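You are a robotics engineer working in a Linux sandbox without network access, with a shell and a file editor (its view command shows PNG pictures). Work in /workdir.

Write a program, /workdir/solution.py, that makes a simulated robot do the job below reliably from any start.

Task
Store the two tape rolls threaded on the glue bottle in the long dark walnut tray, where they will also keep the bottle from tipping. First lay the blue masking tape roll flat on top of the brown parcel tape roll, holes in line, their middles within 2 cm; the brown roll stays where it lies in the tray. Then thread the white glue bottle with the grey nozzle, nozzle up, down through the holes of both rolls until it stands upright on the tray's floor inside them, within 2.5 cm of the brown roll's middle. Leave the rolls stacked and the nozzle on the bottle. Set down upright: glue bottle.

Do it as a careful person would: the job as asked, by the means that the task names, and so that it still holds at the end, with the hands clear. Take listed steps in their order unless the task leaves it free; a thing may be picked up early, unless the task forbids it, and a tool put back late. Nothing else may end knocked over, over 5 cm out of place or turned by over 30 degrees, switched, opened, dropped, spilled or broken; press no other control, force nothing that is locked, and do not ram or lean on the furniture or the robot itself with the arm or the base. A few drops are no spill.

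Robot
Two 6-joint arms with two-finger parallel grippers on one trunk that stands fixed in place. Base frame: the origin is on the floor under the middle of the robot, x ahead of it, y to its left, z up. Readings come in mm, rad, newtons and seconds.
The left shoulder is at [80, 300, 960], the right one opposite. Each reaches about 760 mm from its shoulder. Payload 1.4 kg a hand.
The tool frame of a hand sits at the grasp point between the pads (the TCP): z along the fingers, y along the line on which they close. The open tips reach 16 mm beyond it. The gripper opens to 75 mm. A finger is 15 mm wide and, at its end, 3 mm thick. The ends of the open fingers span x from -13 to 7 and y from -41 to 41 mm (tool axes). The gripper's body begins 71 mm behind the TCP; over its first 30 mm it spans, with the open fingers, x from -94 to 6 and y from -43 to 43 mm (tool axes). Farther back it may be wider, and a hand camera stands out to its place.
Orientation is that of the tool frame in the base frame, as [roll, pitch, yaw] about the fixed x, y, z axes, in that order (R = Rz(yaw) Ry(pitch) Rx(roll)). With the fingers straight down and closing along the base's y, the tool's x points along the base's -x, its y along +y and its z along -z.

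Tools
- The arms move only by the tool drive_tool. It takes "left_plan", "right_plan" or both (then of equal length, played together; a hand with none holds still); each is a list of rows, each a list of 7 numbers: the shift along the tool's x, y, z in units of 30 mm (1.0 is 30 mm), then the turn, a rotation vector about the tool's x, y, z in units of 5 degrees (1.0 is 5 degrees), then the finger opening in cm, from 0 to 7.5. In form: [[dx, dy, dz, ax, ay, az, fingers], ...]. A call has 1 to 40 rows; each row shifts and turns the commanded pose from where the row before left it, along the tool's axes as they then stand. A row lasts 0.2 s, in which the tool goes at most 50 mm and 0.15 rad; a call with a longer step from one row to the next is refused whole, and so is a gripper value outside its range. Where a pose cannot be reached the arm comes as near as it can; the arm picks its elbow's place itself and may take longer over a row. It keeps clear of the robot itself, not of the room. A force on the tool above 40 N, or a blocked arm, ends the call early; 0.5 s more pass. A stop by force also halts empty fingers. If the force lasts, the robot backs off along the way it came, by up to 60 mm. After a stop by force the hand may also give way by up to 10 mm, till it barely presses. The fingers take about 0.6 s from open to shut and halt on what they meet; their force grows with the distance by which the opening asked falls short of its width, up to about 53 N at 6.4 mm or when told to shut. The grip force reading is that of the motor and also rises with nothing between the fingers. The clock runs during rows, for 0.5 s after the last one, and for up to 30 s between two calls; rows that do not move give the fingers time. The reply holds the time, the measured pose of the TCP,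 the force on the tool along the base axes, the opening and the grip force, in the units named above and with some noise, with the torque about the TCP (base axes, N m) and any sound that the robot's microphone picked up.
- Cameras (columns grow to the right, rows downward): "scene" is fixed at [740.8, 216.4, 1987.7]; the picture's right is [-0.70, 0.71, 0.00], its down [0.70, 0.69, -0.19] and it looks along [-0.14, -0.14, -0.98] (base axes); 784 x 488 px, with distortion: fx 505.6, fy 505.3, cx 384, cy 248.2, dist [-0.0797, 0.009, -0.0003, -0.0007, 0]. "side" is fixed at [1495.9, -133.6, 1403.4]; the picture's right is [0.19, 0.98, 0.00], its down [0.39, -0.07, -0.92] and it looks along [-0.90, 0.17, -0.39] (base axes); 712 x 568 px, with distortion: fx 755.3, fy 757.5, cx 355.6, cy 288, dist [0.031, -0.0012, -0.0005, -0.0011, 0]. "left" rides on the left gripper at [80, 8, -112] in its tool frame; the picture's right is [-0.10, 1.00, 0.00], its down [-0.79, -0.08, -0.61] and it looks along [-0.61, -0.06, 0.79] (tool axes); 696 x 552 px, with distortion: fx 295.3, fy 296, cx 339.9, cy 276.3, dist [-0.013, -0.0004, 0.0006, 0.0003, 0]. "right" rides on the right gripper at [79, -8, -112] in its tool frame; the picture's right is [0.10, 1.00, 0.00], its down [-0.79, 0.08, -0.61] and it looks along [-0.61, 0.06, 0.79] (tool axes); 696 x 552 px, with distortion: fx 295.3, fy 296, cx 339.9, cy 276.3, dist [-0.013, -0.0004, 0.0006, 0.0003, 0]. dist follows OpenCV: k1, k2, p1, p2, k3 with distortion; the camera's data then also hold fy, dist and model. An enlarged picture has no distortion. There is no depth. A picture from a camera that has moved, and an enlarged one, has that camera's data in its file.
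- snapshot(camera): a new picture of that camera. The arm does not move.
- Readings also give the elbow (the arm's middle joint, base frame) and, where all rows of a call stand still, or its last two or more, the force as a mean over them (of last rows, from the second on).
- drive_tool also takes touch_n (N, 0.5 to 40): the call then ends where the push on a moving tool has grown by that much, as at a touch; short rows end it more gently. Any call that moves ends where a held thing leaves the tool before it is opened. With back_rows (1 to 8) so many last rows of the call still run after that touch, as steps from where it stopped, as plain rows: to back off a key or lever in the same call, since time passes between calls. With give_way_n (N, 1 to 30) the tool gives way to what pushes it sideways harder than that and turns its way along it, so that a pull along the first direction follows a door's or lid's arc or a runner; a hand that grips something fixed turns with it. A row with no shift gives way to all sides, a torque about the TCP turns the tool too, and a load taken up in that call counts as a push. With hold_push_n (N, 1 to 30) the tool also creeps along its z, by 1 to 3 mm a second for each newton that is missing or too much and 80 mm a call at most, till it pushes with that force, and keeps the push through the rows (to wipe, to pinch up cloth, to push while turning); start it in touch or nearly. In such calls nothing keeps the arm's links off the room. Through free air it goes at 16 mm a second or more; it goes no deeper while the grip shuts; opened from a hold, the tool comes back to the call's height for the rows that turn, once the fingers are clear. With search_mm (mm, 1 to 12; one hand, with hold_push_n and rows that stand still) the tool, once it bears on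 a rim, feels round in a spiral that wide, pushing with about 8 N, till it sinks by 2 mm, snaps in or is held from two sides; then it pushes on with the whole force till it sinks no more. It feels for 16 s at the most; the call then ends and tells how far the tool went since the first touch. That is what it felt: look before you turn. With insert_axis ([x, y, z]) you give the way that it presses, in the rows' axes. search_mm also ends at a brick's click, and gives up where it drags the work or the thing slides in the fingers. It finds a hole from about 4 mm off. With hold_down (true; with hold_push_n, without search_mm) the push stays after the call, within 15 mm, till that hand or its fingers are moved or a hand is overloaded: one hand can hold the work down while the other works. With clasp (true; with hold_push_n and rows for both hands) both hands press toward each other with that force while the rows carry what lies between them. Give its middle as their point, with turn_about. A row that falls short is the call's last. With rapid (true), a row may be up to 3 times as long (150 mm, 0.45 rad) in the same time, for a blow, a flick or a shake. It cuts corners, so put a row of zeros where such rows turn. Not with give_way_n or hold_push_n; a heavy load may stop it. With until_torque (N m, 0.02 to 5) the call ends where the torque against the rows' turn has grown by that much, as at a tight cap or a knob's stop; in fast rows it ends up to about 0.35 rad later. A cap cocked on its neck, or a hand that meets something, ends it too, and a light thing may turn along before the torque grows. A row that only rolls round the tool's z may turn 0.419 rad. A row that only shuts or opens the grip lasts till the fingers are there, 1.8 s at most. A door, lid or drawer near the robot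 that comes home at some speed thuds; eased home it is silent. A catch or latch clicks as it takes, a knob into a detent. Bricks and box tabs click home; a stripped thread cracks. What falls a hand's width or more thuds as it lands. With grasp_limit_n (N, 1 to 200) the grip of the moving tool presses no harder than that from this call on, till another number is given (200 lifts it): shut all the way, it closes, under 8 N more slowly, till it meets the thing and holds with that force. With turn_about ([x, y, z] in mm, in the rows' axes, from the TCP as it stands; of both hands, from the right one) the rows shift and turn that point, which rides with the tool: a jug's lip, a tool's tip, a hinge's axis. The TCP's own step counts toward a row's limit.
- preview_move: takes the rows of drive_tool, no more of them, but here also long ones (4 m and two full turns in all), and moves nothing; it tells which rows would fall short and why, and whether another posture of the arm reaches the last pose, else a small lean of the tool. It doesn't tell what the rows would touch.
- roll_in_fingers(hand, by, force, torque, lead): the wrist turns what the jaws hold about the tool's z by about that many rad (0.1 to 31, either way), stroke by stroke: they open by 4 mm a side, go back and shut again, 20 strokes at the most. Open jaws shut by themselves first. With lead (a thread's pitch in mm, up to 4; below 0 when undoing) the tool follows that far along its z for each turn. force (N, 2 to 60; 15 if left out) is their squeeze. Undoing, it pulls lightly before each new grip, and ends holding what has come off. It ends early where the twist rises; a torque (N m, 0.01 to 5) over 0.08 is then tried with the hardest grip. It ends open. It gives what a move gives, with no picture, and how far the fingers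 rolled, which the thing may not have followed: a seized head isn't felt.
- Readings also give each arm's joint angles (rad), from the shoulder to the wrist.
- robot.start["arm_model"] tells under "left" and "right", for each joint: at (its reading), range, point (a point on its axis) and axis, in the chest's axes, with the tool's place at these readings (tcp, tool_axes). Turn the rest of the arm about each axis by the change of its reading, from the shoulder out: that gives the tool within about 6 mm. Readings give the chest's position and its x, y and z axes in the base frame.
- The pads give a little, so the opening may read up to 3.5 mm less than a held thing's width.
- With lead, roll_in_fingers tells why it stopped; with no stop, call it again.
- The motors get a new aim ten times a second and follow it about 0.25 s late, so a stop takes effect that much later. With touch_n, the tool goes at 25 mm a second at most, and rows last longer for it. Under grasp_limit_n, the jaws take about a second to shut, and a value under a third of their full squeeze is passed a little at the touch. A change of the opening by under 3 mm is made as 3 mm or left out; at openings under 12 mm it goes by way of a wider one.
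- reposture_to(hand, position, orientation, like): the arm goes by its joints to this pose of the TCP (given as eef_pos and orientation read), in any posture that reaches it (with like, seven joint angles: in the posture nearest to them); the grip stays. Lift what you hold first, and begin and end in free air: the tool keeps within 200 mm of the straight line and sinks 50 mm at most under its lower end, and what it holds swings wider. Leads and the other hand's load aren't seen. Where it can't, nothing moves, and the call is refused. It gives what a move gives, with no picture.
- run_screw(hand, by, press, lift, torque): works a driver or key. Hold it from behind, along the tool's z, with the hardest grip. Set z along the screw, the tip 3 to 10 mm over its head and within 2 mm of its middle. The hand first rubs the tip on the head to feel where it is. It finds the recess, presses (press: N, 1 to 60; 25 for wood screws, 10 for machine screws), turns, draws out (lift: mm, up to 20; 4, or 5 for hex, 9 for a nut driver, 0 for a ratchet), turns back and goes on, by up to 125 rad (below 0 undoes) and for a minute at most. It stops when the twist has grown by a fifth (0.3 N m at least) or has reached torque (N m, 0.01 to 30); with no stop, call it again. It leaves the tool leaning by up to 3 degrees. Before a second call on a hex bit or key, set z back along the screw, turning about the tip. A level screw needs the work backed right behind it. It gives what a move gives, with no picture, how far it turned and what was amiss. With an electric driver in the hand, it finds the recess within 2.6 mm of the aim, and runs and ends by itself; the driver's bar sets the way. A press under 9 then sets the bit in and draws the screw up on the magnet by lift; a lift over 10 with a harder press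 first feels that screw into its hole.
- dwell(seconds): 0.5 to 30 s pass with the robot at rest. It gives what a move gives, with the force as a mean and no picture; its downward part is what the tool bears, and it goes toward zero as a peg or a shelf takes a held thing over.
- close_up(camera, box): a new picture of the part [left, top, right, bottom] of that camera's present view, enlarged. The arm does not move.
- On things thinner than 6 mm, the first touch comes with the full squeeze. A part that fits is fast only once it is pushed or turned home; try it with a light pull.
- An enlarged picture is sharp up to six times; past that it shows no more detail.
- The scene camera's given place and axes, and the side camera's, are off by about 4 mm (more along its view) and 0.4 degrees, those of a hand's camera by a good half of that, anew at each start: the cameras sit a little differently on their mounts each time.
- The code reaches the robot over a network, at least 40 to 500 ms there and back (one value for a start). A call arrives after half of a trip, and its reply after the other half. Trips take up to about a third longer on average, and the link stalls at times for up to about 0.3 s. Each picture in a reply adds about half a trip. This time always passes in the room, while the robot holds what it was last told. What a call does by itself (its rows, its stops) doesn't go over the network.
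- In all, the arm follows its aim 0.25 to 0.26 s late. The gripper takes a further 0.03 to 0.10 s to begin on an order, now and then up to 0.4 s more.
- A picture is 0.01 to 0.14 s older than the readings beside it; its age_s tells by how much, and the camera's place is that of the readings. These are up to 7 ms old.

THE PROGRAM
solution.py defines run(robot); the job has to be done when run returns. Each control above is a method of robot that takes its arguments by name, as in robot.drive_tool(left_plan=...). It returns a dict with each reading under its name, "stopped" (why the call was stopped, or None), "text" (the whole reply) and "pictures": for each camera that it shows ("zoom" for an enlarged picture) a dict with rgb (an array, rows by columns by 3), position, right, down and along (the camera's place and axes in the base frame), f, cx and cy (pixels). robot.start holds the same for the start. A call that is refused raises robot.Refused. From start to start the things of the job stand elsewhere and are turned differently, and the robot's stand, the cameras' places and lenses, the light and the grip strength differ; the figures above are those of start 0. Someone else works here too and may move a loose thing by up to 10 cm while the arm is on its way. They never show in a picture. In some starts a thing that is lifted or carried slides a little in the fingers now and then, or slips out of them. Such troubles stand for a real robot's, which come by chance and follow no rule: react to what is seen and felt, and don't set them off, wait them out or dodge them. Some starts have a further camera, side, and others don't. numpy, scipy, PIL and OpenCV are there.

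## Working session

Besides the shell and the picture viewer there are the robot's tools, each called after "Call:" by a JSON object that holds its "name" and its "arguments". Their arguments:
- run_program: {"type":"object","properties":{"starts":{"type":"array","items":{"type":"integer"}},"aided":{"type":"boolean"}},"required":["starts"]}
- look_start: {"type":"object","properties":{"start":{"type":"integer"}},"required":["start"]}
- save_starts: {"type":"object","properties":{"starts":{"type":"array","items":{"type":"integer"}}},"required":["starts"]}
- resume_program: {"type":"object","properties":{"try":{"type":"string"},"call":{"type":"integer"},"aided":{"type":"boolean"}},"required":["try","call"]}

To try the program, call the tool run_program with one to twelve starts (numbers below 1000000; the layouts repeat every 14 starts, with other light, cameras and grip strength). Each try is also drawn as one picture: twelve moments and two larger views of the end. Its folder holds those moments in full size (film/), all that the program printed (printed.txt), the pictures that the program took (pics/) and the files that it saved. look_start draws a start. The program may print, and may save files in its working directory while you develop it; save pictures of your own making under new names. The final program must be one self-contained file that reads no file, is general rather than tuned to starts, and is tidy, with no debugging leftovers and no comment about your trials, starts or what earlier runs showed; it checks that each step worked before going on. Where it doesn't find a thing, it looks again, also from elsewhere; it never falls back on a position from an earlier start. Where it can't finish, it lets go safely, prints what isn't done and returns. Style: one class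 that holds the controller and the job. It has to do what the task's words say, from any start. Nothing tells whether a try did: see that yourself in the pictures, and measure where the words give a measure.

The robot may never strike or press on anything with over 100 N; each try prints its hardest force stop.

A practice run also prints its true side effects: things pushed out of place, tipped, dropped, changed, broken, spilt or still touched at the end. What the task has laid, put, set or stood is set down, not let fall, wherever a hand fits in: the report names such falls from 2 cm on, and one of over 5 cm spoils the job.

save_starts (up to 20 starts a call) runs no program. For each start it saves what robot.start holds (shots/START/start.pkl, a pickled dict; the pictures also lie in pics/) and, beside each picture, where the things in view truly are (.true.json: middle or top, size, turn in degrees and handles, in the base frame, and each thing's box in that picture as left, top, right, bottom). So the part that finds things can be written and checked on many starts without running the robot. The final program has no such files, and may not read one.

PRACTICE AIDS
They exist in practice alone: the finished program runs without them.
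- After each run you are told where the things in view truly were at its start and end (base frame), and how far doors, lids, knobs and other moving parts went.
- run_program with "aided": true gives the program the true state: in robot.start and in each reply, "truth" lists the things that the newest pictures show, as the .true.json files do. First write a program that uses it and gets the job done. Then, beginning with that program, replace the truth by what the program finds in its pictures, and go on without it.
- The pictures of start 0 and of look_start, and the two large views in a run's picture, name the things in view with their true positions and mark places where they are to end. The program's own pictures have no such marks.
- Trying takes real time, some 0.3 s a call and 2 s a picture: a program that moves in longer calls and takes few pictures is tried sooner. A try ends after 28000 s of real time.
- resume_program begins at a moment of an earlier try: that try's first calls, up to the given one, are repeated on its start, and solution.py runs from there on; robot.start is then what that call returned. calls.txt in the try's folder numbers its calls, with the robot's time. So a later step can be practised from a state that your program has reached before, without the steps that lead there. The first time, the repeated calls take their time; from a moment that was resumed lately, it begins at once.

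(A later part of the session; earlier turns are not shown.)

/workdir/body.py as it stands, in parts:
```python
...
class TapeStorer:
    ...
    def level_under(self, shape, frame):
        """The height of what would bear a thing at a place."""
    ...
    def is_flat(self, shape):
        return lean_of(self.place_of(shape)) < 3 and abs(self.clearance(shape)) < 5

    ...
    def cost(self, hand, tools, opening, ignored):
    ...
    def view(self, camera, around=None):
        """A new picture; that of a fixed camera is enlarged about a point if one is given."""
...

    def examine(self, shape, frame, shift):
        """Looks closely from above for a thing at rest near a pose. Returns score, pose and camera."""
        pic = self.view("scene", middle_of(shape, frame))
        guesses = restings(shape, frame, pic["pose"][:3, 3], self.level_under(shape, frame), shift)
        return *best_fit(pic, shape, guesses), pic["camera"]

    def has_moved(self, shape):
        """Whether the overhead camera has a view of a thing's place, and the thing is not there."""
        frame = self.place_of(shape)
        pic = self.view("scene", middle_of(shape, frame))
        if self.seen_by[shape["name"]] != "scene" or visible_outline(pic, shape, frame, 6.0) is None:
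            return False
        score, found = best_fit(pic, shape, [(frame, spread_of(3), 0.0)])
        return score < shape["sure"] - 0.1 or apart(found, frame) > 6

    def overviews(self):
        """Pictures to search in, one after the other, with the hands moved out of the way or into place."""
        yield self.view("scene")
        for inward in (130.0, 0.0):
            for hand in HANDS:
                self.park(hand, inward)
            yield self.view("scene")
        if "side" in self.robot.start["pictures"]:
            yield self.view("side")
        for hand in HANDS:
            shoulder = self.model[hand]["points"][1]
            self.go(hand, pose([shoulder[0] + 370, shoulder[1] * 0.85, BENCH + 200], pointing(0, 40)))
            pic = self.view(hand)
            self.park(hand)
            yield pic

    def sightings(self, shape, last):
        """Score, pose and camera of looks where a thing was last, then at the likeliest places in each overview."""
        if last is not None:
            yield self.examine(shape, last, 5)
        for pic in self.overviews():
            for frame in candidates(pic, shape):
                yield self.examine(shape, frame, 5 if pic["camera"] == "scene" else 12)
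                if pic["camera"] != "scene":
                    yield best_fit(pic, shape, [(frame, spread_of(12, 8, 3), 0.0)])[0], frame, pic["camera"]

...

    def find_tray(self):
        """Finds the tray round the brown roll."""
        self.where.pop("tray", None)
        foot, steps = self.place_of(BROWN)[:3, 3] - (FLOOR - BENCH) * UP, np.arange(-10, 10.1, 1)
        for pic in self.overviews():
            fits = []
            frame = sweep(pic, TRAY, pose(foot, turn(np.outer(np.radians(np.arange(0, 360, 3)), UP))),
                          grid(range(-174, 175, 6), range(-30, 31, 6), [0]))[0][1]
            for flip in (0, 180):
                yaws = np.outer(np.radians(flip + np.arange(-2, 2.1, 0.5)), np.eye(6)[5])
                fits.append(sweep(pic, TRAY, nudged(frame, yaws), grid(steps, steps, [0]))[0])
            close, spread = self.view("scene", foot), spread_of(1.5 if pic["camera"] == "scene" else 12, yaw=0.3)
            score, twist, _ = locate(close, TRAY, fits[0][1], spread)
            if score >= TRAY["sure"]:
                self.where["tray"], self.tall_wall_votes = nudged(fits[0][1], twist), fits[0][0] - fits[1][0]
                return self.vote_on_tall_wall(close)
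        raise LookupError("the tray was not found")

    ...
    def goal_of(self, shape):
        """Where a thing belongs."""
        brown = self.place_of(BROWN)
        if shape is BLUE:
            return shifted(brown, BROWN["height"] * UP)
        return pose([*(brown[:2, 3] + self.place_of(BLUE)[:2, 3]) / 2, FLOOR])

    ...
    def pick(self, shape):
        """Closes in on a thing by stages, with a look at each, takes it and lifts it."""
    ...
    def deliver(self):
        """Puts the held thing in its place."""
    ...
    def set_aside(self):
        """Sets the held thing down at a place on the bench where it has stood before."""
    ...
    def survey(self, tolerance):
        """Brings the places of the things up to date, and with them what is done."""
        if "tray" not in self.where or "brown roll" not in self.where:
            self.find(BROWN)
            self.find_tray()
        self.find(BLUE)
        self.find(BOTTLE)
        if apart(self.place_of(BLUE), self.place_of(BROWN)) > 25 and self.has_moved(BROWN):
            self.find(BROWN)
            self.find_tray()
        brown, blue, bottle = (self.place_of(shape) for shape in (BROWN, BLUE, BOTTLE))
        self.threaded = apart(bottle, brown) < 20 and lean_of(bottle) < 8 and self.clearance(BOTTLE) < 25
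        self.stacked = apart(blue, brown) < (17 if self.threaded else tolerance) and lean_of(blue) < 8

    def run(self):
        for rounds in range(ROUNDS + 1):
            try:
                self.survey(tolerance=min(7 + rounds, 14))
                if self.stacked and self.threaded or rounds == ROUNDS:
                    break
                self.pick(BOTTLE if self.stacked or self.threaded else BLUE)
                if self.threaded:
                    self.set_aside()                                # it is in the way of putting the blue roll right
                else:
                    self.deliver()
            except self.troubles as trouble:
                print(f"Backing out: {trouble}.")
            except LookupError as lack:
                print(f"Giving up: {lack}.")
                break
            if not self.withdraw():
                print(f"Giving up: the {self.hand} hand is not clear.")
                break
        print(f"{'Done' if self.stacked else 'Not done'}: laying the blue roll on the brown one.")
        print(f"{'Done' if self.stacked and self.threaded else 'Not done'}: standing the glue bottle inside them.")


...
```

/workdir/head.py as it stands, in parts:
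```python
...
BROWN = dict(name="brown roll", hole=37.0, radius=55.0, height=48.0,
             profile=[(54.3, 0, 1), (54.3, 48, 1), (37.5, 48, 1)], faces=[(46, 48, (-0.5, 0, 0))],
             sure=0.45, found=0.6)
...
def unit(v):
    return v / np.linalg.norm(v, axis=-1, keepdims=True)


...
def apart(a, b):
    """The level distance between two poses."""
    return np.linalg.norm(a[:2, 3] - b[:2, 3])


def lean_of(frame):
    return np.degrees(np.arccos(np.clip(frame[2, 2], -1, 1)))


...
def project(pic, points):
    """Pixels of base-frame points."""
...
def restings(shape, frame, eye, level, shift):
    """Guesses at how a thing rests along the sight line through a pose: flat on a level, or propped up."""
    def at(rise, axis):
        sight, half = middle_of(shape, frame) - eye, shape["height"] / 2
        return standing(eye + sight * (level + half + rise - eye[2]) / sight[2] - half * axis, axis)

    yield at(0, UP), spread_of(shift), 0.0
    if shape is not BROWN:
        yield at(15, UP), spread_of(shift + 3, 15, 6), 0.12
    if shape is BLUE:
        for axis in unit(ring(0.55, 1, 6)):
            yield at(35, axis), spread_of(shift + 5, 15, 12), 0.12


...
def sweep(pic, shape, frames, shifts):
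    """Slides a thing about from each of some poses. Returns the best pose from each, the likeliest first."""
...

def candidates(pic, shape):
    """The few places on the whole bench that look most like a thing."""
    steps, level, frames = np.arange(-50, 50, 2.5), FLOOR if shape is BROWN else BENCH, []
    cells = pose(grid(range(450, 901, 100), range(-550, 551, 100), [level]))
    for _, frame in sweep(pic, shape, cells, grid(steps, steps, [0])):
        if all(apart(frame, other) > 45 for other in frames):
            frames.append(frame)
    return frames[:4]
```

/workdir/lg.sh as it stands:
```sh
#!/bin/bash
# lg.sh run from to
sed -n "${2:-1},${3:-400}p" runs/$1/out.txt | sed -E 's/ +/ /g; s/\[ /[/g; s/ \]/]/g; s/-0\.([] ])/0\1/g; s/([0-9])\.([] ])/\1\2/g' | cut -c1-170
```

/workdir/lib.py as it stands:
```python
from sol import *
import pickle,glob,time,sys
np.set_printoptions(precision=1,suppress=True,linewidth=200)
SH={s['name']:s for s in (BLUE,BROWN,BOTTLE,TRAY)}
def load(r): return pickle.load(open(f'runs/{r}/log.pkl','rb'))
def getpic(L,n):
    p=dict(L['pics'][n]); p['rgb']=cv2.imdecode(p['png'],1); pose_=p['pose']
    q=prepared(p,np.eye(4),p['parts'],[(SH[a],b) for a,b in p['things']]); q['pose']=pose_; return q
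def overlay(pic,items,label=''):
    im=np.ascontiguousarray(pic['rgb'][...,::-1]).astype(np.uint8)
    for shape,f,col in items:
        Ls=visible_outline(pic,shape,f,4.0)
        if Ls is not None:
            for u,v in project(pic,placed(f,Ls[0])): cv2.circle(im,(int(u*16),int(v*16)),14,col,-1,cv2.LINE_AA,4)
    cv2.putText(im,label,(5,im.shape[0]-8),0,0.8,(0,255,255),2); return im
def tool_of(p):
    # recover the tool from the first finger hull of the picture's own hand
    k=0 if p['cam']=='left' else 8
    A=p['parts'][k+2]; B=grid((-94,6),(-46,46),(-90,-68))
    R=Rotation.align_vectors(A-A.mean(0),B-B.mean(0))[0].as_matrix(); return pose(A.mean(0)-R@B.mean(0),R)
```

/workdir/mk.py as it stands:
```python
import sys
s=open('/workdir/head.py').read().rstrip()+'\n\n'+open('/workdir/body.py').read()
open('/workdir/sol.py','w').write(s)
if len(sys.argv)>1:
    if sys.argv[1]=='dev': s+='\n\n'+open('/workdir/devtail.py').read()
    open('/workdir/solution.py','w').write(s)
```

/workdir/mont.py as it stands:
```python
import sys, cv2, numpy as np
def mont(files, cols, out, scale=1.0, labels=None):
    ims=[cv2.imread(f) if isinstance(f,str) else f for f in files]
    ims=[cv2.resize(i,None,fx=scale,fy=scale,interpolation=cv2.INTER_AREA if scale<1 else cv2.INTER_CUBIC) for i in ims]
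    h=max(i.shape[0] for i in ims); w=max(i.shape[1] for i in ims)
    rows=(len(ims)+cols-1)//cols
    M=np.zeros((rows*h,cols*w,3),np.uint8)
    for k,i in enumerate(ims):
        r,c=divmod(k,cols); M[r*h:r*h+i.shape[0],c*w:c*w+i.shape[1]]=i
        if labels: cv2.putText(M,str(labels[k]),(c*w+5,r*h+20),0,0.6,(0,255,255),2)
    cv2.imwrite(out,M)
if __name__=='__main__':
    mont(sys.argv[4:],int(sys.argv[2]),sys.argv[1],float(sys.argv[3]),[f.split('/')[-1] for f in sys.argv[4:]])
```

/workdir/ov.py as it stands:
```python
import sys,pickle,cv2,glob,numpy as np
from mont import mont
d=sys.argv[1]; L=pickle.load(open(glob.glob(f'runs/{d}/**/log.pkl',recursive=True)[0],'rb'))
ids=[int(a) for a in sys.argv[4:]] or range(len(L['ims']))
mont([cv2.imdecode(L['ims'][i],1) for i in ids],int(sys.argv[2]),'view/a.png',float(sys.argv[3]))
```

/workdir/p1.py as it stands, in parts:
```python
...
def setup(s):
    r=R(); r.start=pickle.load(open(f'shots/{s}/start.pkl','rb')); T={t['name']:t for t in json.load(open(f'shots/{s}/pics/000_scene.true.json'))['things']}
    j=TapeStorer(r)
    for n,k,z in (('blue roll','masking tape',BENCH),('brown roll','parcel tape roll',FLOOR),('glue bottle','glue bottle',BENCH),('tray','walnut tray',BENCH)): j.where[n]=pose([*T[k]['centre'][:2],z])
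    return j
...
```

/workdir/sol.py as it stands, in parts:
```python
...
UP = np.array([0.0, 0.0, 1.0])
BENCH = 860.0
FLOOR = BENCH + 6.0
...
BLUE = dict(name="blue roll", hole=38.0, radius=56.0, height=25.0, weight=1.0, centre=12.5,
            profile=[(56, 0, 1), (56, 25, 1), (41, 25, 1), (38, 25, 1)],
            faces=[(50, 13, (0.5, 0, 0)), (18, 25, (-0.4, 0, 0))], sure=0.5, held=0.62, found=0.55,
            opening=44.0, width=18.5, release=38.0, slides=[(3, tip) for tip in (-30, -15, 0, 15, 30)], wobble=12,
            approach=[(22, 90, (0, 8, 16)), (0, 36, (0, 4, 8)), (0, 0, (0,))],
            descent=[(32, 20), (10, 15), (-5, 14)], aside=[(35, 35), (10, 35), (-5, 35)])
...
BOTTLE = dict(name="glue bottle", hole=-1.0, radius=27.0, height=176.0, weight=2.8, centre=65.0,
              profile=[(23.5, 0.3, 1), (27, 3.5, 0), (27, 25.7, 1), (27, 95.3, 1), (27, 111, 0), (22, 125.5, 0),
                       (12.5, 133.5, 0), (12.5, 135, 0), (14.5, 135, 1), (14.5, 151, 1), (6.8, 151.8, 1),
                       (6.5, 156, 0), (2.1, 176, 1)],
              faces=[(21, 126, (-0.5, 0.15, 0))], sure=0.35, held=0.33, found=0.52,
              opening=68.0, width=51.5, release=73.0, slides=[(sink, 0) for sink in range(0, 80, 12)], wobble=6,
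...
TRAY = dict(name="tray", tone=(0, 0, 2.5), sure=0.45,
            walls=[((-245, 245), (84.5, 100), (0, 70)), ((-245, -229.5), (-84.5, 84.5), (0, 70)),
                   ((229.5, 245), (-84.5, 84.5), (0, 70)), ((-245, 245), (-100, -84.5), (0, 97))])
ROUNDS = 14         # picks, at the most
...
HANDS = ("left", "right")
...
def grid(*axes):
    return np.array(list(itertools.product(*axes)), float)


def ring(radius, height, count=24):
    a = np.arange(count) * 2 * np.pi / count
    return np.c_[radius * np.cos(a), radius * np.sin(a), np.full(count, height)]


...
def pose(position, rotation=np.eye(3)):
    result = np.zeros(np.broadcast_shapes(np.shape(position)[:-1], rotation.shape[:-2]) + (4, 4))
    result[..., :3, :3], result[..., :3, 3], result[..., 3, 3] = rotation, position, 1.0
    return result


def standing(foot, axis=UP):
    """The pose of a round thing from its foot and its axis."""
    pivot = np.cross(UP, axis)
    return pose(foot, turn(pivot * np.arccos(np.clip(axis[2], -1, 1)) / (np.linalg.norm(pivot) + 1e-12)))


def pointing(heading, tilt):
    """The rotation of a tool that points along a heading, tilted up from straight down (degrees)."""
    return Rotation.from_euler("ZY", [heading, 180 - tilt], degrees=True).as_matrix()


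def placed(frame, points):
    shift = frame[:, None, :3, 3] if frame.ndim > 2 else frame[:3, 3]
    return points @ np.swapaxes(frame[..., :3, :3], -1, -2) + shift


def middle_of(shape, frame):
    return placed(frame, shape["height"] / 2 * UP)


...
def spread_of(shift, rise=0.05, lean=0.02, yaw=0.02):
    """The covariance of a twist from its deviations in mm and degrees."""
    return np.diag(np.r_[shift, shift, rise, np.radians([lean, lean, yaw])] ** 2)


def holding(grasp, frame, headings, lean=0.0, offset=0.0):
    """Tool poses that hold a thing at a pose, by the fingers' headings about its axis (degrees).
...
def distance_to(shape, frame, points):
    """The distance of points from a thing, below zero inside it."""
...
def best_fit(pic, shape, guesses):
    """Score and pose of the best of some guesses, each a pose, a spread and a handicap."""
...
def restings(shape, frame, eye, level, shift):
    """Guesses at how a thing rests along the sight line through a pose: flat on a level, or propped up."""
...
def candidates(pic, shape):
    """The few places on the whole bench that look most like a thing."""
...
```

Call:
{"name": "run_program", "arguments": {"starts": [8,7,0,3,37], "aided": true}}

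```text
start 8: the program ran to its end; ended at 239 s after 151 calls; force stops 0; side effects: none; picture: runs/019_start8/film.png
truly, at the start (base frame, mm): masking tape middle [600.0, 306.0, 872.0], turned -5.0 degrees; parcel tape roll middle [658.0, 32.0, 890.0], turned 0.0 degrees; glue bottle middle [600.0, -134.0, 934.0], turned 5.0 degrees; walnut tray middle [758.0, 32.0, 909.0], turned 0.0 degrees; fibreboard offcut middle [561.0, -300.0, 884.0], turned 66.0 degrees; thin lath middle [564.0, -422.0, 866.0], turned 5.0 degrees; short plank middle [602.0, -238.0, 871.0], turned 0.0 degrees; spruce slat middle [602.0, -470.0, 865.0], turned 13.0 degrees; stained rail middle [652.0, -378.0, 871.0], turned 0.0 degrees; inner runner rail middle [645.0, -420.0, 892.0], slid to 0.0 (shut 0.0, open 140.0); drawer runner middle [646.0, -420.0, 891.0], turned -21.0 degrees; glue nozzle cap middle [600.0, -134.0, 1016.0], turned 5.0 degrees; tapered strip middle [608.0, -530.0, 869.0], turned 6.0 degrees; squat block middle [735.0, -450.0, 873.0], turned 90.0 degrees; pine block middle [810.0, -473.0, 883.0], turned 0.0 degrees
truly, at the end (base frame, mm): masking tape middle [656.0, 34.0, 926.0], turned -62.0 degrees; parcel tape roll middle [658.0, 32.0, 890.0], turned 0.0 degrees; glue bottle middle [663.0, 33.0, 940.0], turned 41.0 degrees; walnut tray middle [758.0, 32.0, 908.0], turned 0.0 degrees; fibreboard offcut middle [561.0, -300.0, 884.0], turned 66.0 degrees; thin lath middle [564.0, -422.0, 866.0], turned 5.0 degrees; short plank middle [602.0, -238.0, 871.0], turned 0.0 degrees; spruce slat middle [602.0, -470.0, 865.0], turned 13.0 degrees; stained rail middle [652.0, -378.0, 871.0], turned 0.0 degrees; inner runner rail middle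 [645.0, -420.0, 892.0], slid to 0.0 (shut 0.0, open 140.0); drawer runner middle [646.0, -420.0, 891.0], turned -21.0 degrees; tapered strip middle [608.0, -530.0, 869.0], turned 6.0 degrees; glue nozzle cap middle [663.0, 33.0, 1022.0], turned 41.0 degrees; squat block middle [735.0, -450.0, 873.0], turned 90.0 degrees
truly, parts that move: inner runner rail slides from 0 (shut) to 140 (open) mm: 0 at the start, 0 to 0 on the way, 0 at the end
Fault ('unstack',)
Backing out: the blue roll is no longer where it was.
Backing out: the left hand's camera does not see the blue roll where it should be.
Backing out: the left hand has no clear way.
While backing out: the left hand has no clear way.
While backing out: the left hand has no clear way.
Done: standing the glue bottle inside them. cpu 51

start 7: the program ran to its end; ended at 153 s after 119 calls; force stops 0; side effects: none; picture: runs/019_start7/film.png
truly, at the start (base frame, mm): masking tape middle [548.0, 234.0, 872.0], turned 3.0 degrees; parcel tape roll middle [658.0, 32.0, 890.0], turned 0.0 degrees; glue bottle middle [805.0, -238.0, 934.0], turned -79.0 degrees; walnut tray middle [758.0, 32.0, 909.0], turned 0.0 degrees; fibreboard offcut middle [561.0, -300.0, 884.0], turned 66.0 degrees; thin lath middle [564.0, -422.0, 866.0], turned 5.0 degrees; short plank middle [602.0, -238.0, 871.0], turned 0.0 degrees; stained rail middle [652.0, -378.0, 871.0], turned 0.0 degrees; spruce slat middle [602.0, -470.0, 865.0], turned 13.0 degrees; inner runner rail middle [645.0, -420.0, 892.0], slid to 0.0 (shut 0.0, open 140.0); drawer runner middle [646.0, -420.0, 891.0], turned -21.0 degrees; tapered strip middle [608.0, -530.0, 869.0], turned 6.0 degrees; squat block middle [735.0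, -450.0, 873.0], turned 90.0 degrees; glue nozzle cap middle [805.0, -238.0, 1016.0], turned -79.0 degrees; pine block middle [810.0, -473.0, 883.0], turned 0.0 degrees
truly, at the end (base frame, mm): masking tape middle [662.0, 31.0, 926.0], turned -46.0 degrees; parcel tape roll middle [658.0, 32.0, 890.0], turned 0.0 degrees; glue bottle middle [656.0, 33.0, 940.0], turned -14.0 degrees; walnut tray middle [758.0, 32.0, 908.0], turned 0.0 degrees; fibreboard offcut middle [561.0, -300.0, 884.0], turned 66.0 degrees; thin lath middle [564.0, -422.0, 866.0], turned 5.0 degrees; short plank middle [602.0, -238.0, 871.0], turned 0.0 degrees; spruce slat middle [602.0, -470.0, 865.0], turned 13.0 degrees; stained rail middle [652.0, -378.0, 871.0], turned 0.0 degrees; inner runner rail middle [645.0, -420.0, 892.0], slid to 0.0 (shut 0.0, open 140.0); drawer runner middle [646.0, -420.0, 891.0], turned -21.0 degrees; tapered strip middle [608.0, -530.0, 869.0], turned 6.0 degrees; glue nozzle cap middle [656.0, 33.0, 1022.0], turned -14.0 degrees
truly, parts that move: inner runner rail slides from 0 (shut) to 140 (open) mm: 0 at the start, 0 to 0 on the way, 0 at the end
Fault ('unstack',)
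Backing out: there is no place to set the glue bottle aside.
While backing out: there is no place to set the glue bottle aside.
While backing out: there is no place to set the glue bottle aside.
Done: standing the glue bottle inside them. cpu 34

start 0: the program ran to its end; ended at 204 s after 168 calls; force stops 0; side effects: glue bottle tipped; glue bottle was dropped, not set down; picture: runs/019_start0/film.png
truly, at the start (base frame, mm): masking tape middle [540.0, 316.0, 872.0], turned 53.0 degrees; parcel tape roll middle [658.0, 82.0, 890.0], turned 0.0 degrees; glue bottle middle [623.0, -67.0, 934.0], turned 106.0 degrees; walnut tray middle [758.0, 82.0, 909.0], turned 0.0 degrees; thin lath middle [564.0, -372.0, 866.0], turned 5.0 degrees; fibreboard offcut middle [561.0, -250.0, 884.0], turned 66.0 degrees; short plank middle [602.0, -188.0, 871.0], turned 0.0 degrees; spruce slat middle [602.0, -420.0, 865.0], turned 13.0 degrees; stained rail middle [652.0, -328.0, 871.0], turned 0.0 degrees; inner runner rail middle [645.0, -370.0, 892.0], slid to 0.0 (shut 0.0, open 140.0); drawer runner middle [646.0, -370.0, 891.0], turned -21.0 degrees; tapered strip middle [608.0, -480.0, 869.0], turned 6.0 degrees; glue nozzle cap middle [623.0, -67.0, 1016.0], turned 106.0 degrees; clipped box side middle [763.0, -528.0, 902.0], turned -3.0 degrees
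truly, at the end (base frame, mm): masking tape middle [653.0, 83.0, 926.0], turned 76.0 degrees; parcel tape roll middle [658.0, 82.0, 890.0], turned 0.0 degrees; glue bottle middle [633.0, -120.0, 902.0], turned 132.0 degrees; walnut tray middle [758.0, 82.0, 909.0], turned 0.0 degrees; fibreboard offcut middle [561.0, -250.0, 884.0], turned 66.0 degrees; thin lath middle [564.0, -372.0, 866.0], turned 5.0 degrees; short plank middle [602.0, -188.0, 871.0], turned 0.0 degrees; spruce slat middle [602.0, -420.0, 865.0], turned 13.0 degrees; glue nozzle cap middle [634.0, -200.0, 921.0], turned 132.0 degrees; inner runner rail middle [645.0, -370.0, 892.0], slid to 0.0 (shut 0.0, open 140.0); drawer runner middle [646.0, -370.0, 891.0], turned -21.0 degrees; stained rail middle [652.0, -328.0, 871.0], turned 0.0 degrees; tapered strip middle [608.0, -480.0, 869.0], turned 6.0 degrees; squat block middle [735.0, -400.0, 873.0], turned 90.0 degrees
truly, parts that move: inner runner rail slides from 0 (shut) to 140 (open) mm: 0 at the start, 0 to 0 on the way, 0 at the end
Fault ('unstack',)
Backing out: the blue roll is no longer where it was.
Backing out: stopped in row 12 (left hand): the held thing left the tool; the commanded po
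Giving up: the glue bottle was not found.
Not done: laying the blue roll on the brown one.
Not done: standing the glue bottle inside them. cpu 62

start 3: the program ran to its end; ended at 51 s after 44 calls; force stops 0; side effects: none; picture: runs/019_start3/film.png
truly, at the start (base frame, mm): masking tape middle [536.0, 264.0, 872.0], turned -53.0 degrees; parcel tape roll middle [658.0, 32.0, 890.0], turned 0.0 degrees; glue bottle middle [678.0, -131.0, 934.0], turned -98.0 degrees; walnut tray middle [758.0, 32.0, 909.0], turned 0.0 degrees; fibreboard offcut middle [561.0, -300.0, 884.0], turned 66.0 degrees; thin lath middle [564.0, -422.0, 866.0], turned 5.0 degrees; short plank middle [602.0, -238.0, 871.0], turned 0.0 degrees; spruce slat middle [602.0, -470.0, 865.0], turned 13.0 degrees; stained rail middle [652.0, -378.0, 871.0], turned 0.0 degrees; inner runner rail middle [645.0, -420.0, 892.0], slid to 0.0 (shut 0.0, open 140.0); drawer runner middle [646.0, -420.0, 891.0], turned -21.0 degrees; tapered strip middle [608.0, -530.0, 869.0], turned 6.0 degrees; glue nozzle cap middle [678.0, -131.0, 1016.0], turned -98.0 degrees; squat block middle [735.0, -450.0, 873.0], turned 90.0 degrees; pine block middle [810.0, -473.0, 883.0], turned 0.0 degrees
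truly, at the end (base frame, mm): masking tape middle [536.0, 264.0, 872.0], turned -53.0 degrees; parcel tape roll middle [658.0, 32.0, 890.0], turned 0.0 degrees; glue bottle middle [678.0, -131.0, 934.0], turned -98.0 degrees; walnut tray middle [758.0, 32.0, 909.0], turned 0.0 degrees; fibreboard offcut middle [561.0, -300.0, 884.0], turned 66.0 degrees; thin lath middle [564.0, -422.0, 866.0], turned 5.0 degrees; short plank middle [602.0, -238.0, 871.0], turned 0.0 degrees; spruce slat middle [602.0, -470.0, 865.0], turned 13.0 degrees; stained rail middle [652.0, -378.0, 871.0], turned 0.0 degrees; inner runner rail middle [645.0, -420.0, 892.0], slid to 0.0 (shut 0.0, open 140.0); drawer runner middle [646.0, -420.0, 891.0], turned -21.0 degrees; glue nozzle cap middle [678.0, -131.0, 1016.0], turned -98.0 degrees; tapered strip middle [608.0, -530.0, 869.0], turned 6.0 degrees
truly, parts that move: inner runner rail slides from 0 (shut) to 140 (open) mm: 0 at the start, 0 to 0 on the way, 0 at the end
Fault ('blind', 'glue bottle', ('scene', 'side'))
Giving up: the glue bottle was not found.
Not done: laying the blue roll on the brown one.
Not done: standing the glue bottle inside them. cpu 21

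start 37: the program ran to its end; ended at 197 s after 135 calls; force stops 0; side effects: none; picture: runs/019_start37/film.png
truly, at the start (base frame, mm): masking tape middle [568.0, 278.0, 872.0], turned -104.0 degrees; parcel tape roll middle [658.0, 32.0, 890.0], turned 0.0 degrees; glue bottle middle [614.0, -128.0, 934.0], turned -107.0 degrees; walnut tray middle [758.0, 32.0, 909.0], turned 0.0 degrees; fibreboard offcut middle [561.0, -300.0, 884.0], turned 66.0 degrees; thin lath middle [564.0, -422.0, 866.0], turned 5.0 degrees; short plank middle [602.0, -238.0, 871.0], turned 0.0 degrees; spruce slat middle [602.0, -470.0, 865.0], turned 13.0 degrees; stained rail middle [652.0, -378.0, 871.0], turned 0.0 degrees; inner runner rail middle [645.0, -420.0, 892.0], slid to 0.0 (shut 0.0, open 140.0); drawer runner middle [646.0, -420.0, 891.0], turned -21.0 degrees; glue nozzle cap middle [614.0, -128.0, 1016.0], turned -107.0 degrees; tapered strip middle [608.0, -530.0, 869.0], turned 6.0 degrees; squat block middle [735.0, -450.0, 873.0], turned 90.0 degrees
truly, at the end (base frame, mm): masking tape middle [658.0, 34.0, 926.0], turned -174.0 degrees; parcel tape roll middle [658.0, 32.0, 890.0], turned 0.0 degrees; glue bottle middle [659.0, 36.0, 940.0], turned -149.0 degrees; walnut tray middle [758.0, 32.0, 908.0], turned 0.0 degrees; fibreboard offcut middle [561.0, -300.0, 884.0], turned 66.0 degrees; thin lath middle [564.0, -422.0, 866.0], turned 5.0 degrees; short plank middle [602.0, -238.0, 871.0], turned 0.0 degrees; spruce slat middle [602.0, -470.0, 865.0], turned 13.0 degrees; stained rail middle [652.0, -378.0, 871.0], turned 0.0 degrees; inner runner rail middle [645.0, -420.0, 892.0], slid to 0.0 (shut 0.0, open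 140.0); drawer runner middle [646.0, -420.0, 891.0], turned -21.0 degrees; tapered strip middle [608.0, -530.0, 869.0], turned 6.0 degrees; glue nozzle cap middle [659.0, 36.0, 1022.0], turned -149.0 degrees; squat block middle [735.0, -450.0, 873.0], turned 90.0 degrees
truly, parts that move: inner runner rail slides from 0 (shut) to 140 (open) mm: 0 at the start, 0 to 0 on the way, 0 at the end
Fault ('raise', 'glue bottle', 'set_down', 1, 0.5)
Injected at [659.  29. 983.]
Backing out: injected.
Done: standing the glue bottle inside them. cpu 43
```

```bash
cd /workdir && for s in 019_start8 019_start0 018_start38; do n=$(grep -n -m1 "no longer where" runs/$s/out.txt | cut -d: -f1); echo "== $s"; ./lg.sh $s $((n-3)) $((n+14)) | grep -E "fit|Backing|find" | cut -c1-150; done; n=$(grep -n -m1 "does not see" runs/019_start8/out.txt | cut -d: -f1);  ./lg.sh 019_start8 $((n-9)) $((n+1)); echo; n=$(grep -n -m1 "left the tool" runs/019_start0/out.txt | cut -d: -f1);  ./lg.sh 019_start0 $((n-22)) $((n+3)) | cut -c1-150;  grep -n -E "^(pick|set_aside)" runs/019_start0/out.txt
```

```text
== 019_start8
 fit014 scene blue roll score 0.16 tw [1.1 -0.7 0] [0 0 0] at [596.8 306 860] vs truth [37.8 50 -0.5] tilt 0.0/0
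Backing out: the blue roll is no longer where it was.
find c27 t38 ['blue roll']
 fit015 scene blue roll score 0.10 tw [5.3 24.9 0] [0 0 0] at [601 331.6 860] vs truth [53 75.6 0.5] tilt 0.0/0
 fit016 scene blue roll score 0.30 tw [-27.2 -27.7 -36.5] [7.2 -3.6 0] at [565.1 275.7 838.5] vs truth [16.4 18.1 -21.1] tilt 8.0/0
 fit017 scene blue roll score 0.35 tw [-39 -36.7 -37.7] [21.5 12.7 0] at [542.8 262.3 858.8] vs truth [3 2.6 -4.5] tilt 46.3/0
== 019_start0
 fit014 scene blue roll score 0.03 tw [-6.4 7.4 0] [0 0 0] at [539.1 327 860] vs truth [-72.9 52 0.5] tilt 0.0/0
Backing out: the blue roll is no longer where it was.
find c22 t24 ['blue roll']
 fit015 scene blue roll score 0.06 tw [0.1 17.9 0] [0 0 0] at [545.6 337.5 860] vs truth [-66.4 62.5 0.5] tilt 0.0/0
 fit016 scene blue roll score 0.10 tw [3.3 21.3 3.6] [-7.2 -1.1 0] at [551.5 339.5 878.6] vs truth [-60.8 66.1 19] tilt 7.3/0
 fit017 scene blue roll score 0.10 tw [1.4 21.5 3.1] [-10.5 -13.2 0] at [547 337.9 899.7] vs truth [-61.7 65 39.5] tilt 18.5/0
== 018_start38
 fit014 scene blue roll score -0.02 tw [0.3 0.7 0] [0 0 0] at [593.6 279.9 860] vs truth [69.6 -54.1 0.5] tilt 0.0/0
Backing out: the blue roll is no longer where it was.
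find c21 t28 ['blue roll']
 fit015 scene blue roll score 0.08 tw [1.5 -8 0] [0 0 0] at [594.7 271.3 860] vs truth [70.7 -62.7 0.5] tilt 0.0/0
 fit016 scene blue roll score 0.09 tw [2.2 -7.7 -0.5] [1.4 -0.2 0] at [594.4 270.1 874.5] vs truth [70.4 -64.2 14.9] tilt 1.4/0
 fit017 scene blue roll score 0.12 tw [-8.6 -21.6 -4.2] [-1.7 -12.6 0] at [576.2 254.2 892.4] vs truth [55.7 -79.4 32.4] tilt 16.3/0
 plan left tilt 52 tcp [0 47 17] heading -44.0
 via [[339.0, 300.0, 980.0], [433.0, 287.0, 980.0]]
 c31 t47 move left [525.8 274.2 974.6] h-43 tilt60 calls 1 off [-1 0.5 -2.5] rot [0.1 0.5 0] F [1 0.1 2.4] gap 43.9
 routes empty 0.0/0.0/0.0 0.0/0.0/0.0 0.0/0.0/0.0
has_moved c31 t47 ['blue roll']
 fit026 scene blue roll score 0.77 tw [-0.1 0 0] [0 0 0] at [553.7 265.4 859.4] vs truth [1 5.2 -1.8] tilt 30.4/0
 fit027 left blue roll score 0.31 tw [-5.6 -3.8 4.1] [-16.1 1.3 -0.4] at [548.2 261.6 863.5] vs truth [-4.2 4.5 3.1] tilt 21.5/0
 fit028 left blue roll score 0.31 tw [-0.6 -23.8 -8.9] [-12.7 9.5 0.1] at [553.2 241.6 850.5] vs truth [2.4 -16.1 -9.4] tilt 15.0/0
 learn False hand error [-2.2 -0.8 -8] [0.7 1.4 -0.3]
Backing out: the left hand's camera does not see the blue roll where it should be.
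withdraw c33 t47 []

 fit104 left glue bottle score 0.50 tw [-2.2 -0.1 0.5] [0.3 1.2 -0.1] at [657.6 85.4 866.5] vs truth [4.2 1 0.5] tilt 1.3/0
 fit105 left glue bottle score 0.50 tw [-2.5 0 0.4] [0.3 1.4 -0.2] at [657.2 85.5 866.5] vs truth [4 1.1 0.4] tilt 1.4/0
 fit106 left glue bottle score 0.48 tw [-2.8 0.1 12.3] [0.3 1.4 -0.2] at [657 85.7 866.3] vs truth [3.8 1.2 0.3] tilt 1.4/0
 fit107 left glue bottle score 0.27 tw [-1.9 -0.6 -0.2] [-0.2 0.5 -0.1] at [657.9 85 841.8] vs truth [3.5 1.2 -24.2] tilt 0.5/0
 fit108 left glue bottle score 0.26 tw [-4.4 0.7 11.1] [0.6 1.9 -0.4] at [655.4 86.3 841.2] vs truth [2.9 1.5 -24.9] tilt 2.0/0
 fit109 left glue bottle score 0.16 tw [-2.6 3.4 8.1] [1 1 0.3] at [657.2 89 826.1] vs truth [3.5 3.6 -39.9] tilt 1.5/0
 fit110 left glue bottle score 0.00 tw [-0.2 -0.1 -0.1] [0 0 0] at [659.6 85.5 805.9] vs truth [4.6 1.5 -60.1] tilt 0.0/0
 fit111 left glue bottle score 0.00 tw [-24.9 -2.5 -8.2] [-1.6 2.9 -5.4] at [634.9 83 785.8] vs truth [-16.3 1 -80.3] tilt 3.3/0
 grasp True gap 52.8 tilt 56 r 1 h 102 clear -0 vs truth [4.2 1 0.5] lean 1/0
 c120 t145 move left [658.4 85.5 1003.5] h-20 tilt55 calls 1 off [1 0.4 3.8] rot [-0.1 -0.2 0] F [-13.7 4.5 -6.7] gap 52.8
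 fit112 left glue bottle score 0.54 tw [0.2 -0.6 -0.4] [-0.1 -0.1 0] at [659.1 85 904.9] vs truth [4.2 0.9 -0.1] tilt 0.9/0
 fit113 left glue bottle score 0.54 tw [0.2 -0.6 -0.4] [-0.1 -0.2 -0.1] at [659.1 85 904.9] vs truth [4.2 0.9 -0.1] tilt 0.9/0
 fit114 left glue bottle score 0.54 tw [0.4 -0.7 11.6] [-0.1 -0.2 0] at [659.1 85 904.8] vs truth [4.2 0.9 -0.2] tilt 0.9/0
 fit115 left glue bottle score 0.33 tw [0.7 -1 7.7] [-0.4 -0.6 0] at [659.2 84.8 889] vs truth [3.8 1 -16] tilt 0.5/0
 fit116 left glue bottle score 0.27 tw [1.2 -1.1 14] [-0.5 -1 0.1] at [659.5 84.7 883.3] vs truth [3.5 1.1 -21.7] tilt 0.2/0
 fit117 left glue bottle score 0.23 tw [0.8 -1.3 -9.2] [-0.5 -0.6 0] at [658.9 84.6 848.1] vs truth [3.4 0.9 -56.9] tilt 0.5/0
 fit118 left glue bottle score 0.21 tw [0.4 -1 2.2] [-0.2 -0.2 0] at [658.3 84.9 847.4] vs truth [3.4 0.9 -57.6] tilt 0.9/0
 fit119 left glue bottle score 0.23 tw [1.3 -1.4 1.9] [-0.4 -0.5 0] at [658.9 84.6 835.1] vs truth [3.6 0.8 -69.9] tilt 0.6/0
 grasp True gap 52.8 tilt 56 r 2 h 102 clear 38 vs truth [4.2 0.9 -0.1] lean 1/0
set_aside c121 t145 []
 heading -50.0 [627.4 -65.4 860]
carry c121 t145 []
 !! 123 drive_tool stopped in row 12 (left hand): the held thing left the tool; the commanded pose is now the measured one []
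 !! sound ['heard: thud, thud']
 move failed left [619.9 -55.7 1004.5] at [619.6 -52.5 1100.1]
 routes held 0.7/7.7/0.1 0.7/7.7/0.1 0.7/5.4/0.1 0.7/3.2/0.1 0.7/0.7/0.1
16:pick c9 t0 ['blue roll']
62:pick c27 t24 ['blue roll']
129:pick c60 t64 ['glue bottle']
239:pick c103 t123 ['glue bottle']
283:set_aside c121 t145 []
```

```bash
cd /workdir && ./lg.sh 019_start3 1 400 | grep -E "fit.* (right)" | cut -c1-150 | tail -5; python3 ov.py 019_start3 2 0.8 $(grep -E "fit.* right" runs/019_start3/out.txt | sed -E 's/ *fit0*([0-9]+).*/\1/' | sed -n '2,3p')
```

```text
 fit055 right glue bottle score 0.24 tw [-0.9 1.7 -1.1] [1 1.3 0] at [866.6 354.2 858.9] vs truth [190.3 483.9 -1.1] tilt 1.6/0
 fit058 right glue bottle score 0.16 tw [1.2 -2 -2.3] [-0.5 0.9 0] at [591.2 -434.5 857.7] vs truth [-85.7 -302.8 -2.3] tilt 1.0/0
 fit061 right glue bottle score 0.25 tw [0.8 4.1 12.6] [0.5 1.9 0] at [773.3 244.1 872.6] vs truth [97.8 374.4 12.6] tilt 2.0/0
 fit064 right glue bottle score 0.18 tw [2.1 8.4 1] [1 -0.1 0] at [619.6 -366.6 861] vs truth [-58.6 -236.9 1] tilt 1.0/0
```

View /workdir/view/a.png

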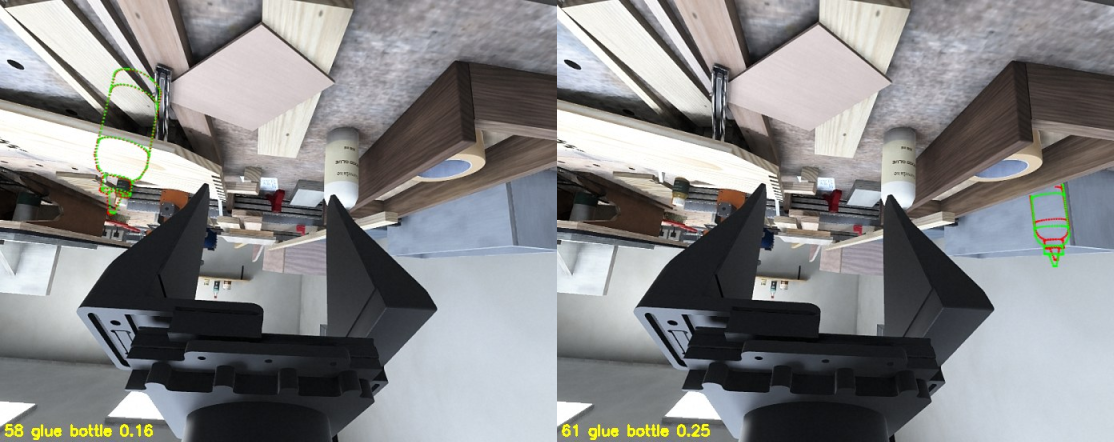

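```bash
cd /workdir && python3 - <<'EOF'
b=open('body.py').read()
def rep(s,a,c):
    assert s.count(a)==1,(s.count(a),a); return s.replace(a,c)
i=b.index('    def examine(self'); j=b.index('    def has_moved(self')
b=b[:i]+b[j:]
i=b.index('    def sightings(self'); j=b.index('    def find_tray(self')
b=b[:i]+'''    def examine(self, shape, frames, pic):
        """Looks closely for a thing near poses that an overview suggests. Returns the best score, pose and camera."""
        fits, camera = [], pic["camera"]
        for frame in frames:
            close, shift = self.view("scene", middle_of(shape, frame)), 5 if camera == "scene" else 12
            guesses = restings(shape, frame, close["pose"][:3, 3], self.level_under(shape, frame), shift)
            fits.append((*best_fit(close, shape, guesses), "scene"))
            if fits[-1][0] > shape["found"] + 0.2:
                break
            if camera != "scene" and fits[-1][0] < shape["found"]:
                fits.append((best_fit(pic, shape, [(frame, spread_of(12, 8, 3), 0.0)])[0], frame, camera))
        return max(fits, key=lambda fit: fit[0])

    def find(self, shape):
        """Looks for a thing where it was last and all over the bench, in one overview after the other."""
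        name = shape["name"]
        last = [self.where.pop(name)] if name in self.where else []
        for pic in self.overviews():
            score, frame, camera = self.examine(shape, last + candidates(pic, shape), pic)
            if score >= shape["found"]:
                self.where[name], self.seen_by[name] = frame, camera
                if self.is_flat(shape) and frame[2, 3] < FLOOR - 3:
                    self.spots.setdefault(name, []).append(pose([*frame[:2, 3], BENCH]))
                return
        raise LookupError(f"the {name} was not found")

'''+b[j:]
b=rep(b,'BENCH + 200], pointing(0, 40)))','BENCH + 290], pointing(0, 40)))')
b=rep(b,'''                if self.stacked and self.threaded or rounds == ROUNDS:
                    break
                self.pick(BOTTLE if self.stacked or self.threaded else BLUE)
                if self.threaded:
                    self.set_aside()                                # it is in the way of putting the blue roll right
                else:
                    self.deliver()
''','''                if self.threaded or rounds == ROUNDS:
                    break
                self.pick(BOTTLE if self.stacked else BLUE)
                self.deliver()
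''')
b=rep(b,'(17 if self.threaded else tolerance)','(19 if self.threaded else tolerance)')
open('body.py','w').write(b)
EOF
python3 mk.py; cat > ly1.py <<'EOF'
from p1 import *
from concurrent.futures import ProcessPoolExecutor
def gr(tilts,depths,heights):
    o=grid(tilts,depths,heights)
    return o,np.linalg.inv([pose(h*UP+d*pointing(0,t)[:,2],pointing(0,t)) for t,d,h in o])
def one(a):
    s,dx,dy,yaw=a; j=setup(s); j.where['blue roll']=j.goal_of(BLUE)
    ax=np.array([np.cos(np.radians(yaw)),np.sin(np.radians(yaw)),0]); foot=j.where['glue bottle'][:3,3]+[dx,dy,27]+20*ax
    fr=standing(foot,ax); j.where['glue bottle']=fr
    if distance_to(TRAY,j.where['tray'],placed(fr,np.vstack([ring(27,z) for z in (0,50,100,120)]+[ring(5,170)]))).min()<0: return None
    o,G=gr((55,68,80),(-8,0),(70,100)); hs=np.arange(-180,180,6.); res=[]
    for hand in HANDS:
        T=np.concatenate([holding(g,fr,hs) for g in G]); c=j.cost(hand,T,66,BOTTLE)
        T2=np.concatenate([holding(g,fr,hs,offset=[-70,0,20]) for g in G]); c2=j.cost(hand,T2,66,BOTTLE)
        c=c+0.0*c2; k=c.argmin(); res.append((round(c[k],2),hand,o[k//len(hs)].tolist(),T[k][:3,2].round(2).tolist(),round(c2[k],1)))
    return a,min(res)
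if __name__=='__main__':
    A=[(s,0,dy,yaw) for s,dy in ((8,0),(3,0),(0,0)) for yaw in range(0,360,20)]
    with ProcessPoolExecutor(2) as ex:
        for r in ex.map(one,A):
            if r: print(r)
EOF
time python3 ly1.py
```

```text
((8, 0, 0, 0), (np.float64(99.0), 'left', [55.0, -8.0, 70.0], [-0.57, -0.0, 0.82], np.float64(99.0)))
((8, 0, 0, 160), (np.float64(1.72), 'right', [80.0, -8.0, 100.0], [0.47, 0.77, -0.43], np.float64(99.0)))
((8, 0, 0, 180), (np.float64(1.29), 'left', [68.0, -8.0, 100.0], [0.37, -0.75, -0.54], np.float64(0.9)))
((8, 0, 0, 200), (np.float64(0.16), 'left', [68.0, -8.0, 100.0], [0.5, -0.28, -0.82], np.float64(0.0)))
((8, 0, 0, 220), (np.float64(0.38), 'left', [80.0, -8.0, 100.0], [0.62, -0.47, -0.63], np.float64(0.0)))
((8, 0, 0, 240), (np.float64(0.57), 'right', [68.0, -8.0, 100.0], [0.72, 0.01, -0.69], np.float64(0.4)))
((8, 0, 0, 260), (np.float64(0.03), 'right', [80.0, -8.0, 70.0], [0.2, 0.14, -0.97], np.float64(0.0)))
((8, 0, 0, 280), (np.float64(0.09), 'right', [80.0, -8.0, 70.0], [0.3, 0.23, -0.93], np.float64(0.3)))
((8, 0, 0, 300), (np.float64(0.31), 'right', [80.0, -8.0, 70.0], [0.41, 0.44, -0.8], np.float64(11.4)))
((8, 0, 0, 320), (np.float64(1.35), 'right', [80.0, -8.0, 70.0], [0.44, 0.79, -0.43], np.float64(17.6)))
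((8, 0, 0, 340), (np.float64(99.0), 'left', [55.0, -8.0, 70.0], [-0.63, -0.07, 0.77], np.float64(99.0)))
((3, 0, 0, 0), (np.float64(99.0), 'left', [55.0, -8.0, 70.0], [-0.57, -0.0, 0.82], np.float64(99.0)))
((3, 0, 0, 180), (np.float64(7.48), 'left', [68.0, -8.0, 100.0], [0.37, -0.8, -0.46], np.float64(5.3)))
((3, 0, 0, 200), (np.float64(0.41), 'left', [68.0, -8.0, 100.0], [0.56, -0.43, -0.71], np.float64(0.1)))
((3, 0, 0, 220), (np.float64(1.54), 'left', [80.0, -8.0, 100.0], [0.66, -0.51, -0.55], np.float64(0.0)))
((3, 0, 0, 240), (np.float64(0.56), 'right', [68.0, -8.0, 100.0], [0.72, 0.01, -0.69], np.float64(0.3)))
((3, 0, 0, 260), (np.float64(0.11), 'right', [80.0, -8.0, 70.0], [0.49, 0.09, -0.87], np.float64(0.0)))
((3, 0, 0, 280), (np.float64(0.25), 'right', [80.0, -8.0, 70.0], [0.57, 0.28, -0.78], np.float64(0.7)))
((3, 0, 0, 300), (np.float64(1.38), 'right', [80.0, -8.0, 70.0], [0.65, 0.58, -0.49], np.float64(17.4)))
((3, 0, 0, 320), (np.float64(99.0), 'left', [55.0, -8.0, 70.0], [-0.78, -0.03, 0.63], np.float64(99.0)))
((3, 0, 0, 340), (np.float64(99.0), 'left', [55.0, -8.0, 70.0], [-0.63, -0.07, 0.77], np.float64(99.0)))
((0, 0, 0, 0), (np.float64(99.0), 'left', [55.0, -8.0, 70.0], [-0.57, -0.0, 0.82], np.float64(99.0)))
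((0, 0, 0, 180), (np.float64(2.48), 'left', [68.0, -8.0, 100.0], [0.37, -0.8, -0.46], np.float64(99.0)))
((0, 0, 0, 200), (np.float64(0.13), 'left', [68.0, -8.0, 100.0], [0.47, -0.2, -0.86], np.float64(0.0)))
((0, 0, 0, 220), (np.float64(0.21), 'left', [80.0, -8.0, 100.0], [0.52, -0.35, -0.78], np.float64(0.0)))
((0, 0, 0, 240), (np.float64(0.73), 'left', [80.0, -8.0, 100.0], [0.83, -0.28, -0.49], np.float64(0.0)))
((0, 0, 0, 260), (np.float64(0.04), 'right', [68.0, -8.0, 100.0], [0.22, 0.34, -0.91], np.float64(0.0)))
((0, 0, 0, 280), (np.float64(0.11), 'right', [80.0, -8.0, 70.0], [0.39, 0.25, -0.89], np.float64(0.0)))
((0, 0, 0, 300), (np.float64(0.3), 'right', [80.0, -8.0, 70.0], [0.48, 0.48, -0.73], np.float64(0.0)))
((0, 0, 0, 320), (np.float64(2.49), 'right', [80.0, -8.0, 70.0], [0.46, 0.82, -0.34], np.float64(0.3)))
((0, 0, 0, 340), (np.float64(99.0), 'left', [55.0, -8.0, 70.0], [-0.63, -0.07, 0.77], np.float64(99.0)))
real	0m1.840s
user	0m3.232s
sys	0m0.213s
```

```bash
cd /workdir && cp head.py head_v3.py && cp body.py body_v3.py && python3 - <<'EOF'
h=open('head.py').read(); b=open('body.py').read()
def rep(s,a,c):
    assert s.count(a)==1,(s.count(a),a); return s.replace(a,c)
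i=h.index('def candidates(')
h=h[:i]+'''def likeliest(found):
    """The first few of a sweep's poses that lie apart."""
    frames = []
    for _, frame in found:
        if all(apart(frame, other) > 45 for other in frames):
            frames.append(frame)
    return frames[:4]


def upright_poses(pic, shape):
    """The poses on the whole bench that look most like a thing."""
    steps = np.arange(-50, 50, 2.5)
    cells = pose(grid(range(450, 901, 100), range(-550, 551, 100), [FLOOR if shape is BROWN else BENCH]))
    return likeliest(sweep(pic, shape, cells, grid(steps, steps, [0])))


def toppled_poses(pic, shape, near):
    """The lying or leaning poses about a place that look most like a thing."""
    steps = np.arange(-160, 160, 4.0)
    axes = np.vstack([ring(np.sin(lean), np.cos(lean), 36) for lean in np.radians([30, 55, 85])])
    frames = [standing([*near[:2, 3], BENCH + shape["radius"] * np.hypot(*axis[:2])], axis) for axis in axes]
    return likeliest(sweep(pic, shape, frames, grid(steps, steps, [0])))
'''
h=rep(h,'''    """Guesses at how a thing rests along the sight line through a pose: flat on a level, or propped up."""''',
'''    """Guesses at how a thing rests along the sight line through a pose: flat on a level, propped up or toppled."""''')
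h=rep(h,'''    yield at(0, UP), spread_of(shift), 0.0
''','''    if lean_of(frame) > 20:
        yield frame, spread_of(shift, 10, 8, 5), 0.0
    yield at(0, UP), spread_of(shift), 0.0
''')
open('head.py','w').write(h)
b=rep(b,'last + candidates(pic, shape), pic)','last + upright_poses(pic, shape), pic)')
open('body.py','w').write(b)
EOF
python3 mk.py; cat > ly2.py <<'EOF'
from lib import *
from mont import mont
ims=[]
for r in ('019_start0','016_start1','016_start2','016_start5'):
    L=load(r); n=[i for i,p in enumerate(L['pics']) if p['cam']=='scene' and p['f']<700 and p['truth']['glue bottle']['tilt']>20][0]
    p=getpic(L,n); T=L['pics'][n]['truth']; c=np.array(T['glue bottle']['centre']); ax=unit(np.array(T['glue nozzle cap']['centre'])-c)
    t0=time.time(); F=toppled_poses(p,BOTTLE,pose([620,-100,860.])); dt=time.time()-t0; it=[]
    print(r,c,ax.round(2).tolist(),f'{dt:.1f}s')
    for f in F:
        sc,g=best_fit(p,BOTTLE,[(f,spread_of(5,10,8,5),0)])
        if g is not None: print('   ',f'{sc:.2f}',placed(f,74*UP)-c,placed(g,74*UP)-c,g[:3,2].round(2).tolist()); it.append((BOTTLE,g,(0,255,0) if not it else (0,0,255)))
    u=project(p,c).astype(int); im=np.pad(overlay(p,it[:2]),((150,150),(150,150),(0,0)))[u[1]+50:u[1]+250,u[0]+50:u[0]+250]; ims.append(cv2.resize(im,None,fx=1.5,fy=1.5))
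mont(ims,4,'view/a.png',1.0)
EOF
python3 ly2.py
```

```text
019_start0 [ 633. -120.  902.] [0.01, -0.97, 0.23] 7.8s
    0.43 [ 3.  -1.7 -8.7] [4.7 0.8 1.1] [0.01, -0.97, 0.22]
    0.34 [ 5.5 -4.3 22.6] [ 6.1 -2.4 18.8] [0.1, 0.83, 0.55]
    0.32 [ 9.4 36.4 35.6] [ 8.8 35.5 36.4] [0.09, 0.49, 0.87]
    0.34 [-56.3 198.8  35.6] [-58.  197.3  37.3] [0.16, 0.46, 0.87]
016_start1 [ 750. -100.  887.] [0.99, 0.16, 0.0] 7.0s
    0.35 [-21.  -12.   50.6] [-20.2 -13.8  50.3] [0.5, -0.01, 0.87]
    0.39 [-78.4 129.6  50.6] [-70.8 123.9  52.9] [-0.39, -0.15, 0.91]
    0.29 [-32.8 -16.7  50.6] [-32.  -16.9  51.8] [-0.47, -0.18, 0.86]
    0.25 [-67.2 -12.7  50.6] [-68.8 -11.4  51.8] [0.45, -0.17, 0.87]
016_start2 [ 732. -109.  887.] [1.0, 0.05, 0.0] 6.7s
    0.33 [-77.2 157.7  50.6] [-75.5 157.6  50.2] [0.49, 0.18, 0.85]
    0.24 [-4.3 15.5 37.6] [-4.4 17.9 37.5] [0.81, 0.18, 0.56]
    0.43 [-63.3 143.8  50.6] [-62.7 145.3  48.7] [0.18, 0.47, 0.86]
    0.26 [-0.  19.5 50.6] [ 1.9 20.8 47. ] [-0.43, 0.23, 0.87]
016_start5 [565.  58. 919.] [-0.25, 0.89, 0.39] 7.3s
    0.42 [  7.  -13.   18.6] [  6.6 -12.2  17.3] [-0.03, 0.5, 0.87]
    0.47 [ 99.  -24.5  18.6] [ 98.6 -26.   17.1] [0.43, -0.26, 0.87]
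    0.27 [-58.5 -46.   18.6] [-55.5 -68.7  24.5] [0.33, 0.16, 0.93]
    0.32 [ 36.5 -74.   18.6] [ 35.3 -73.4  16.5] [-0.27, 0.45, 0.85]
```

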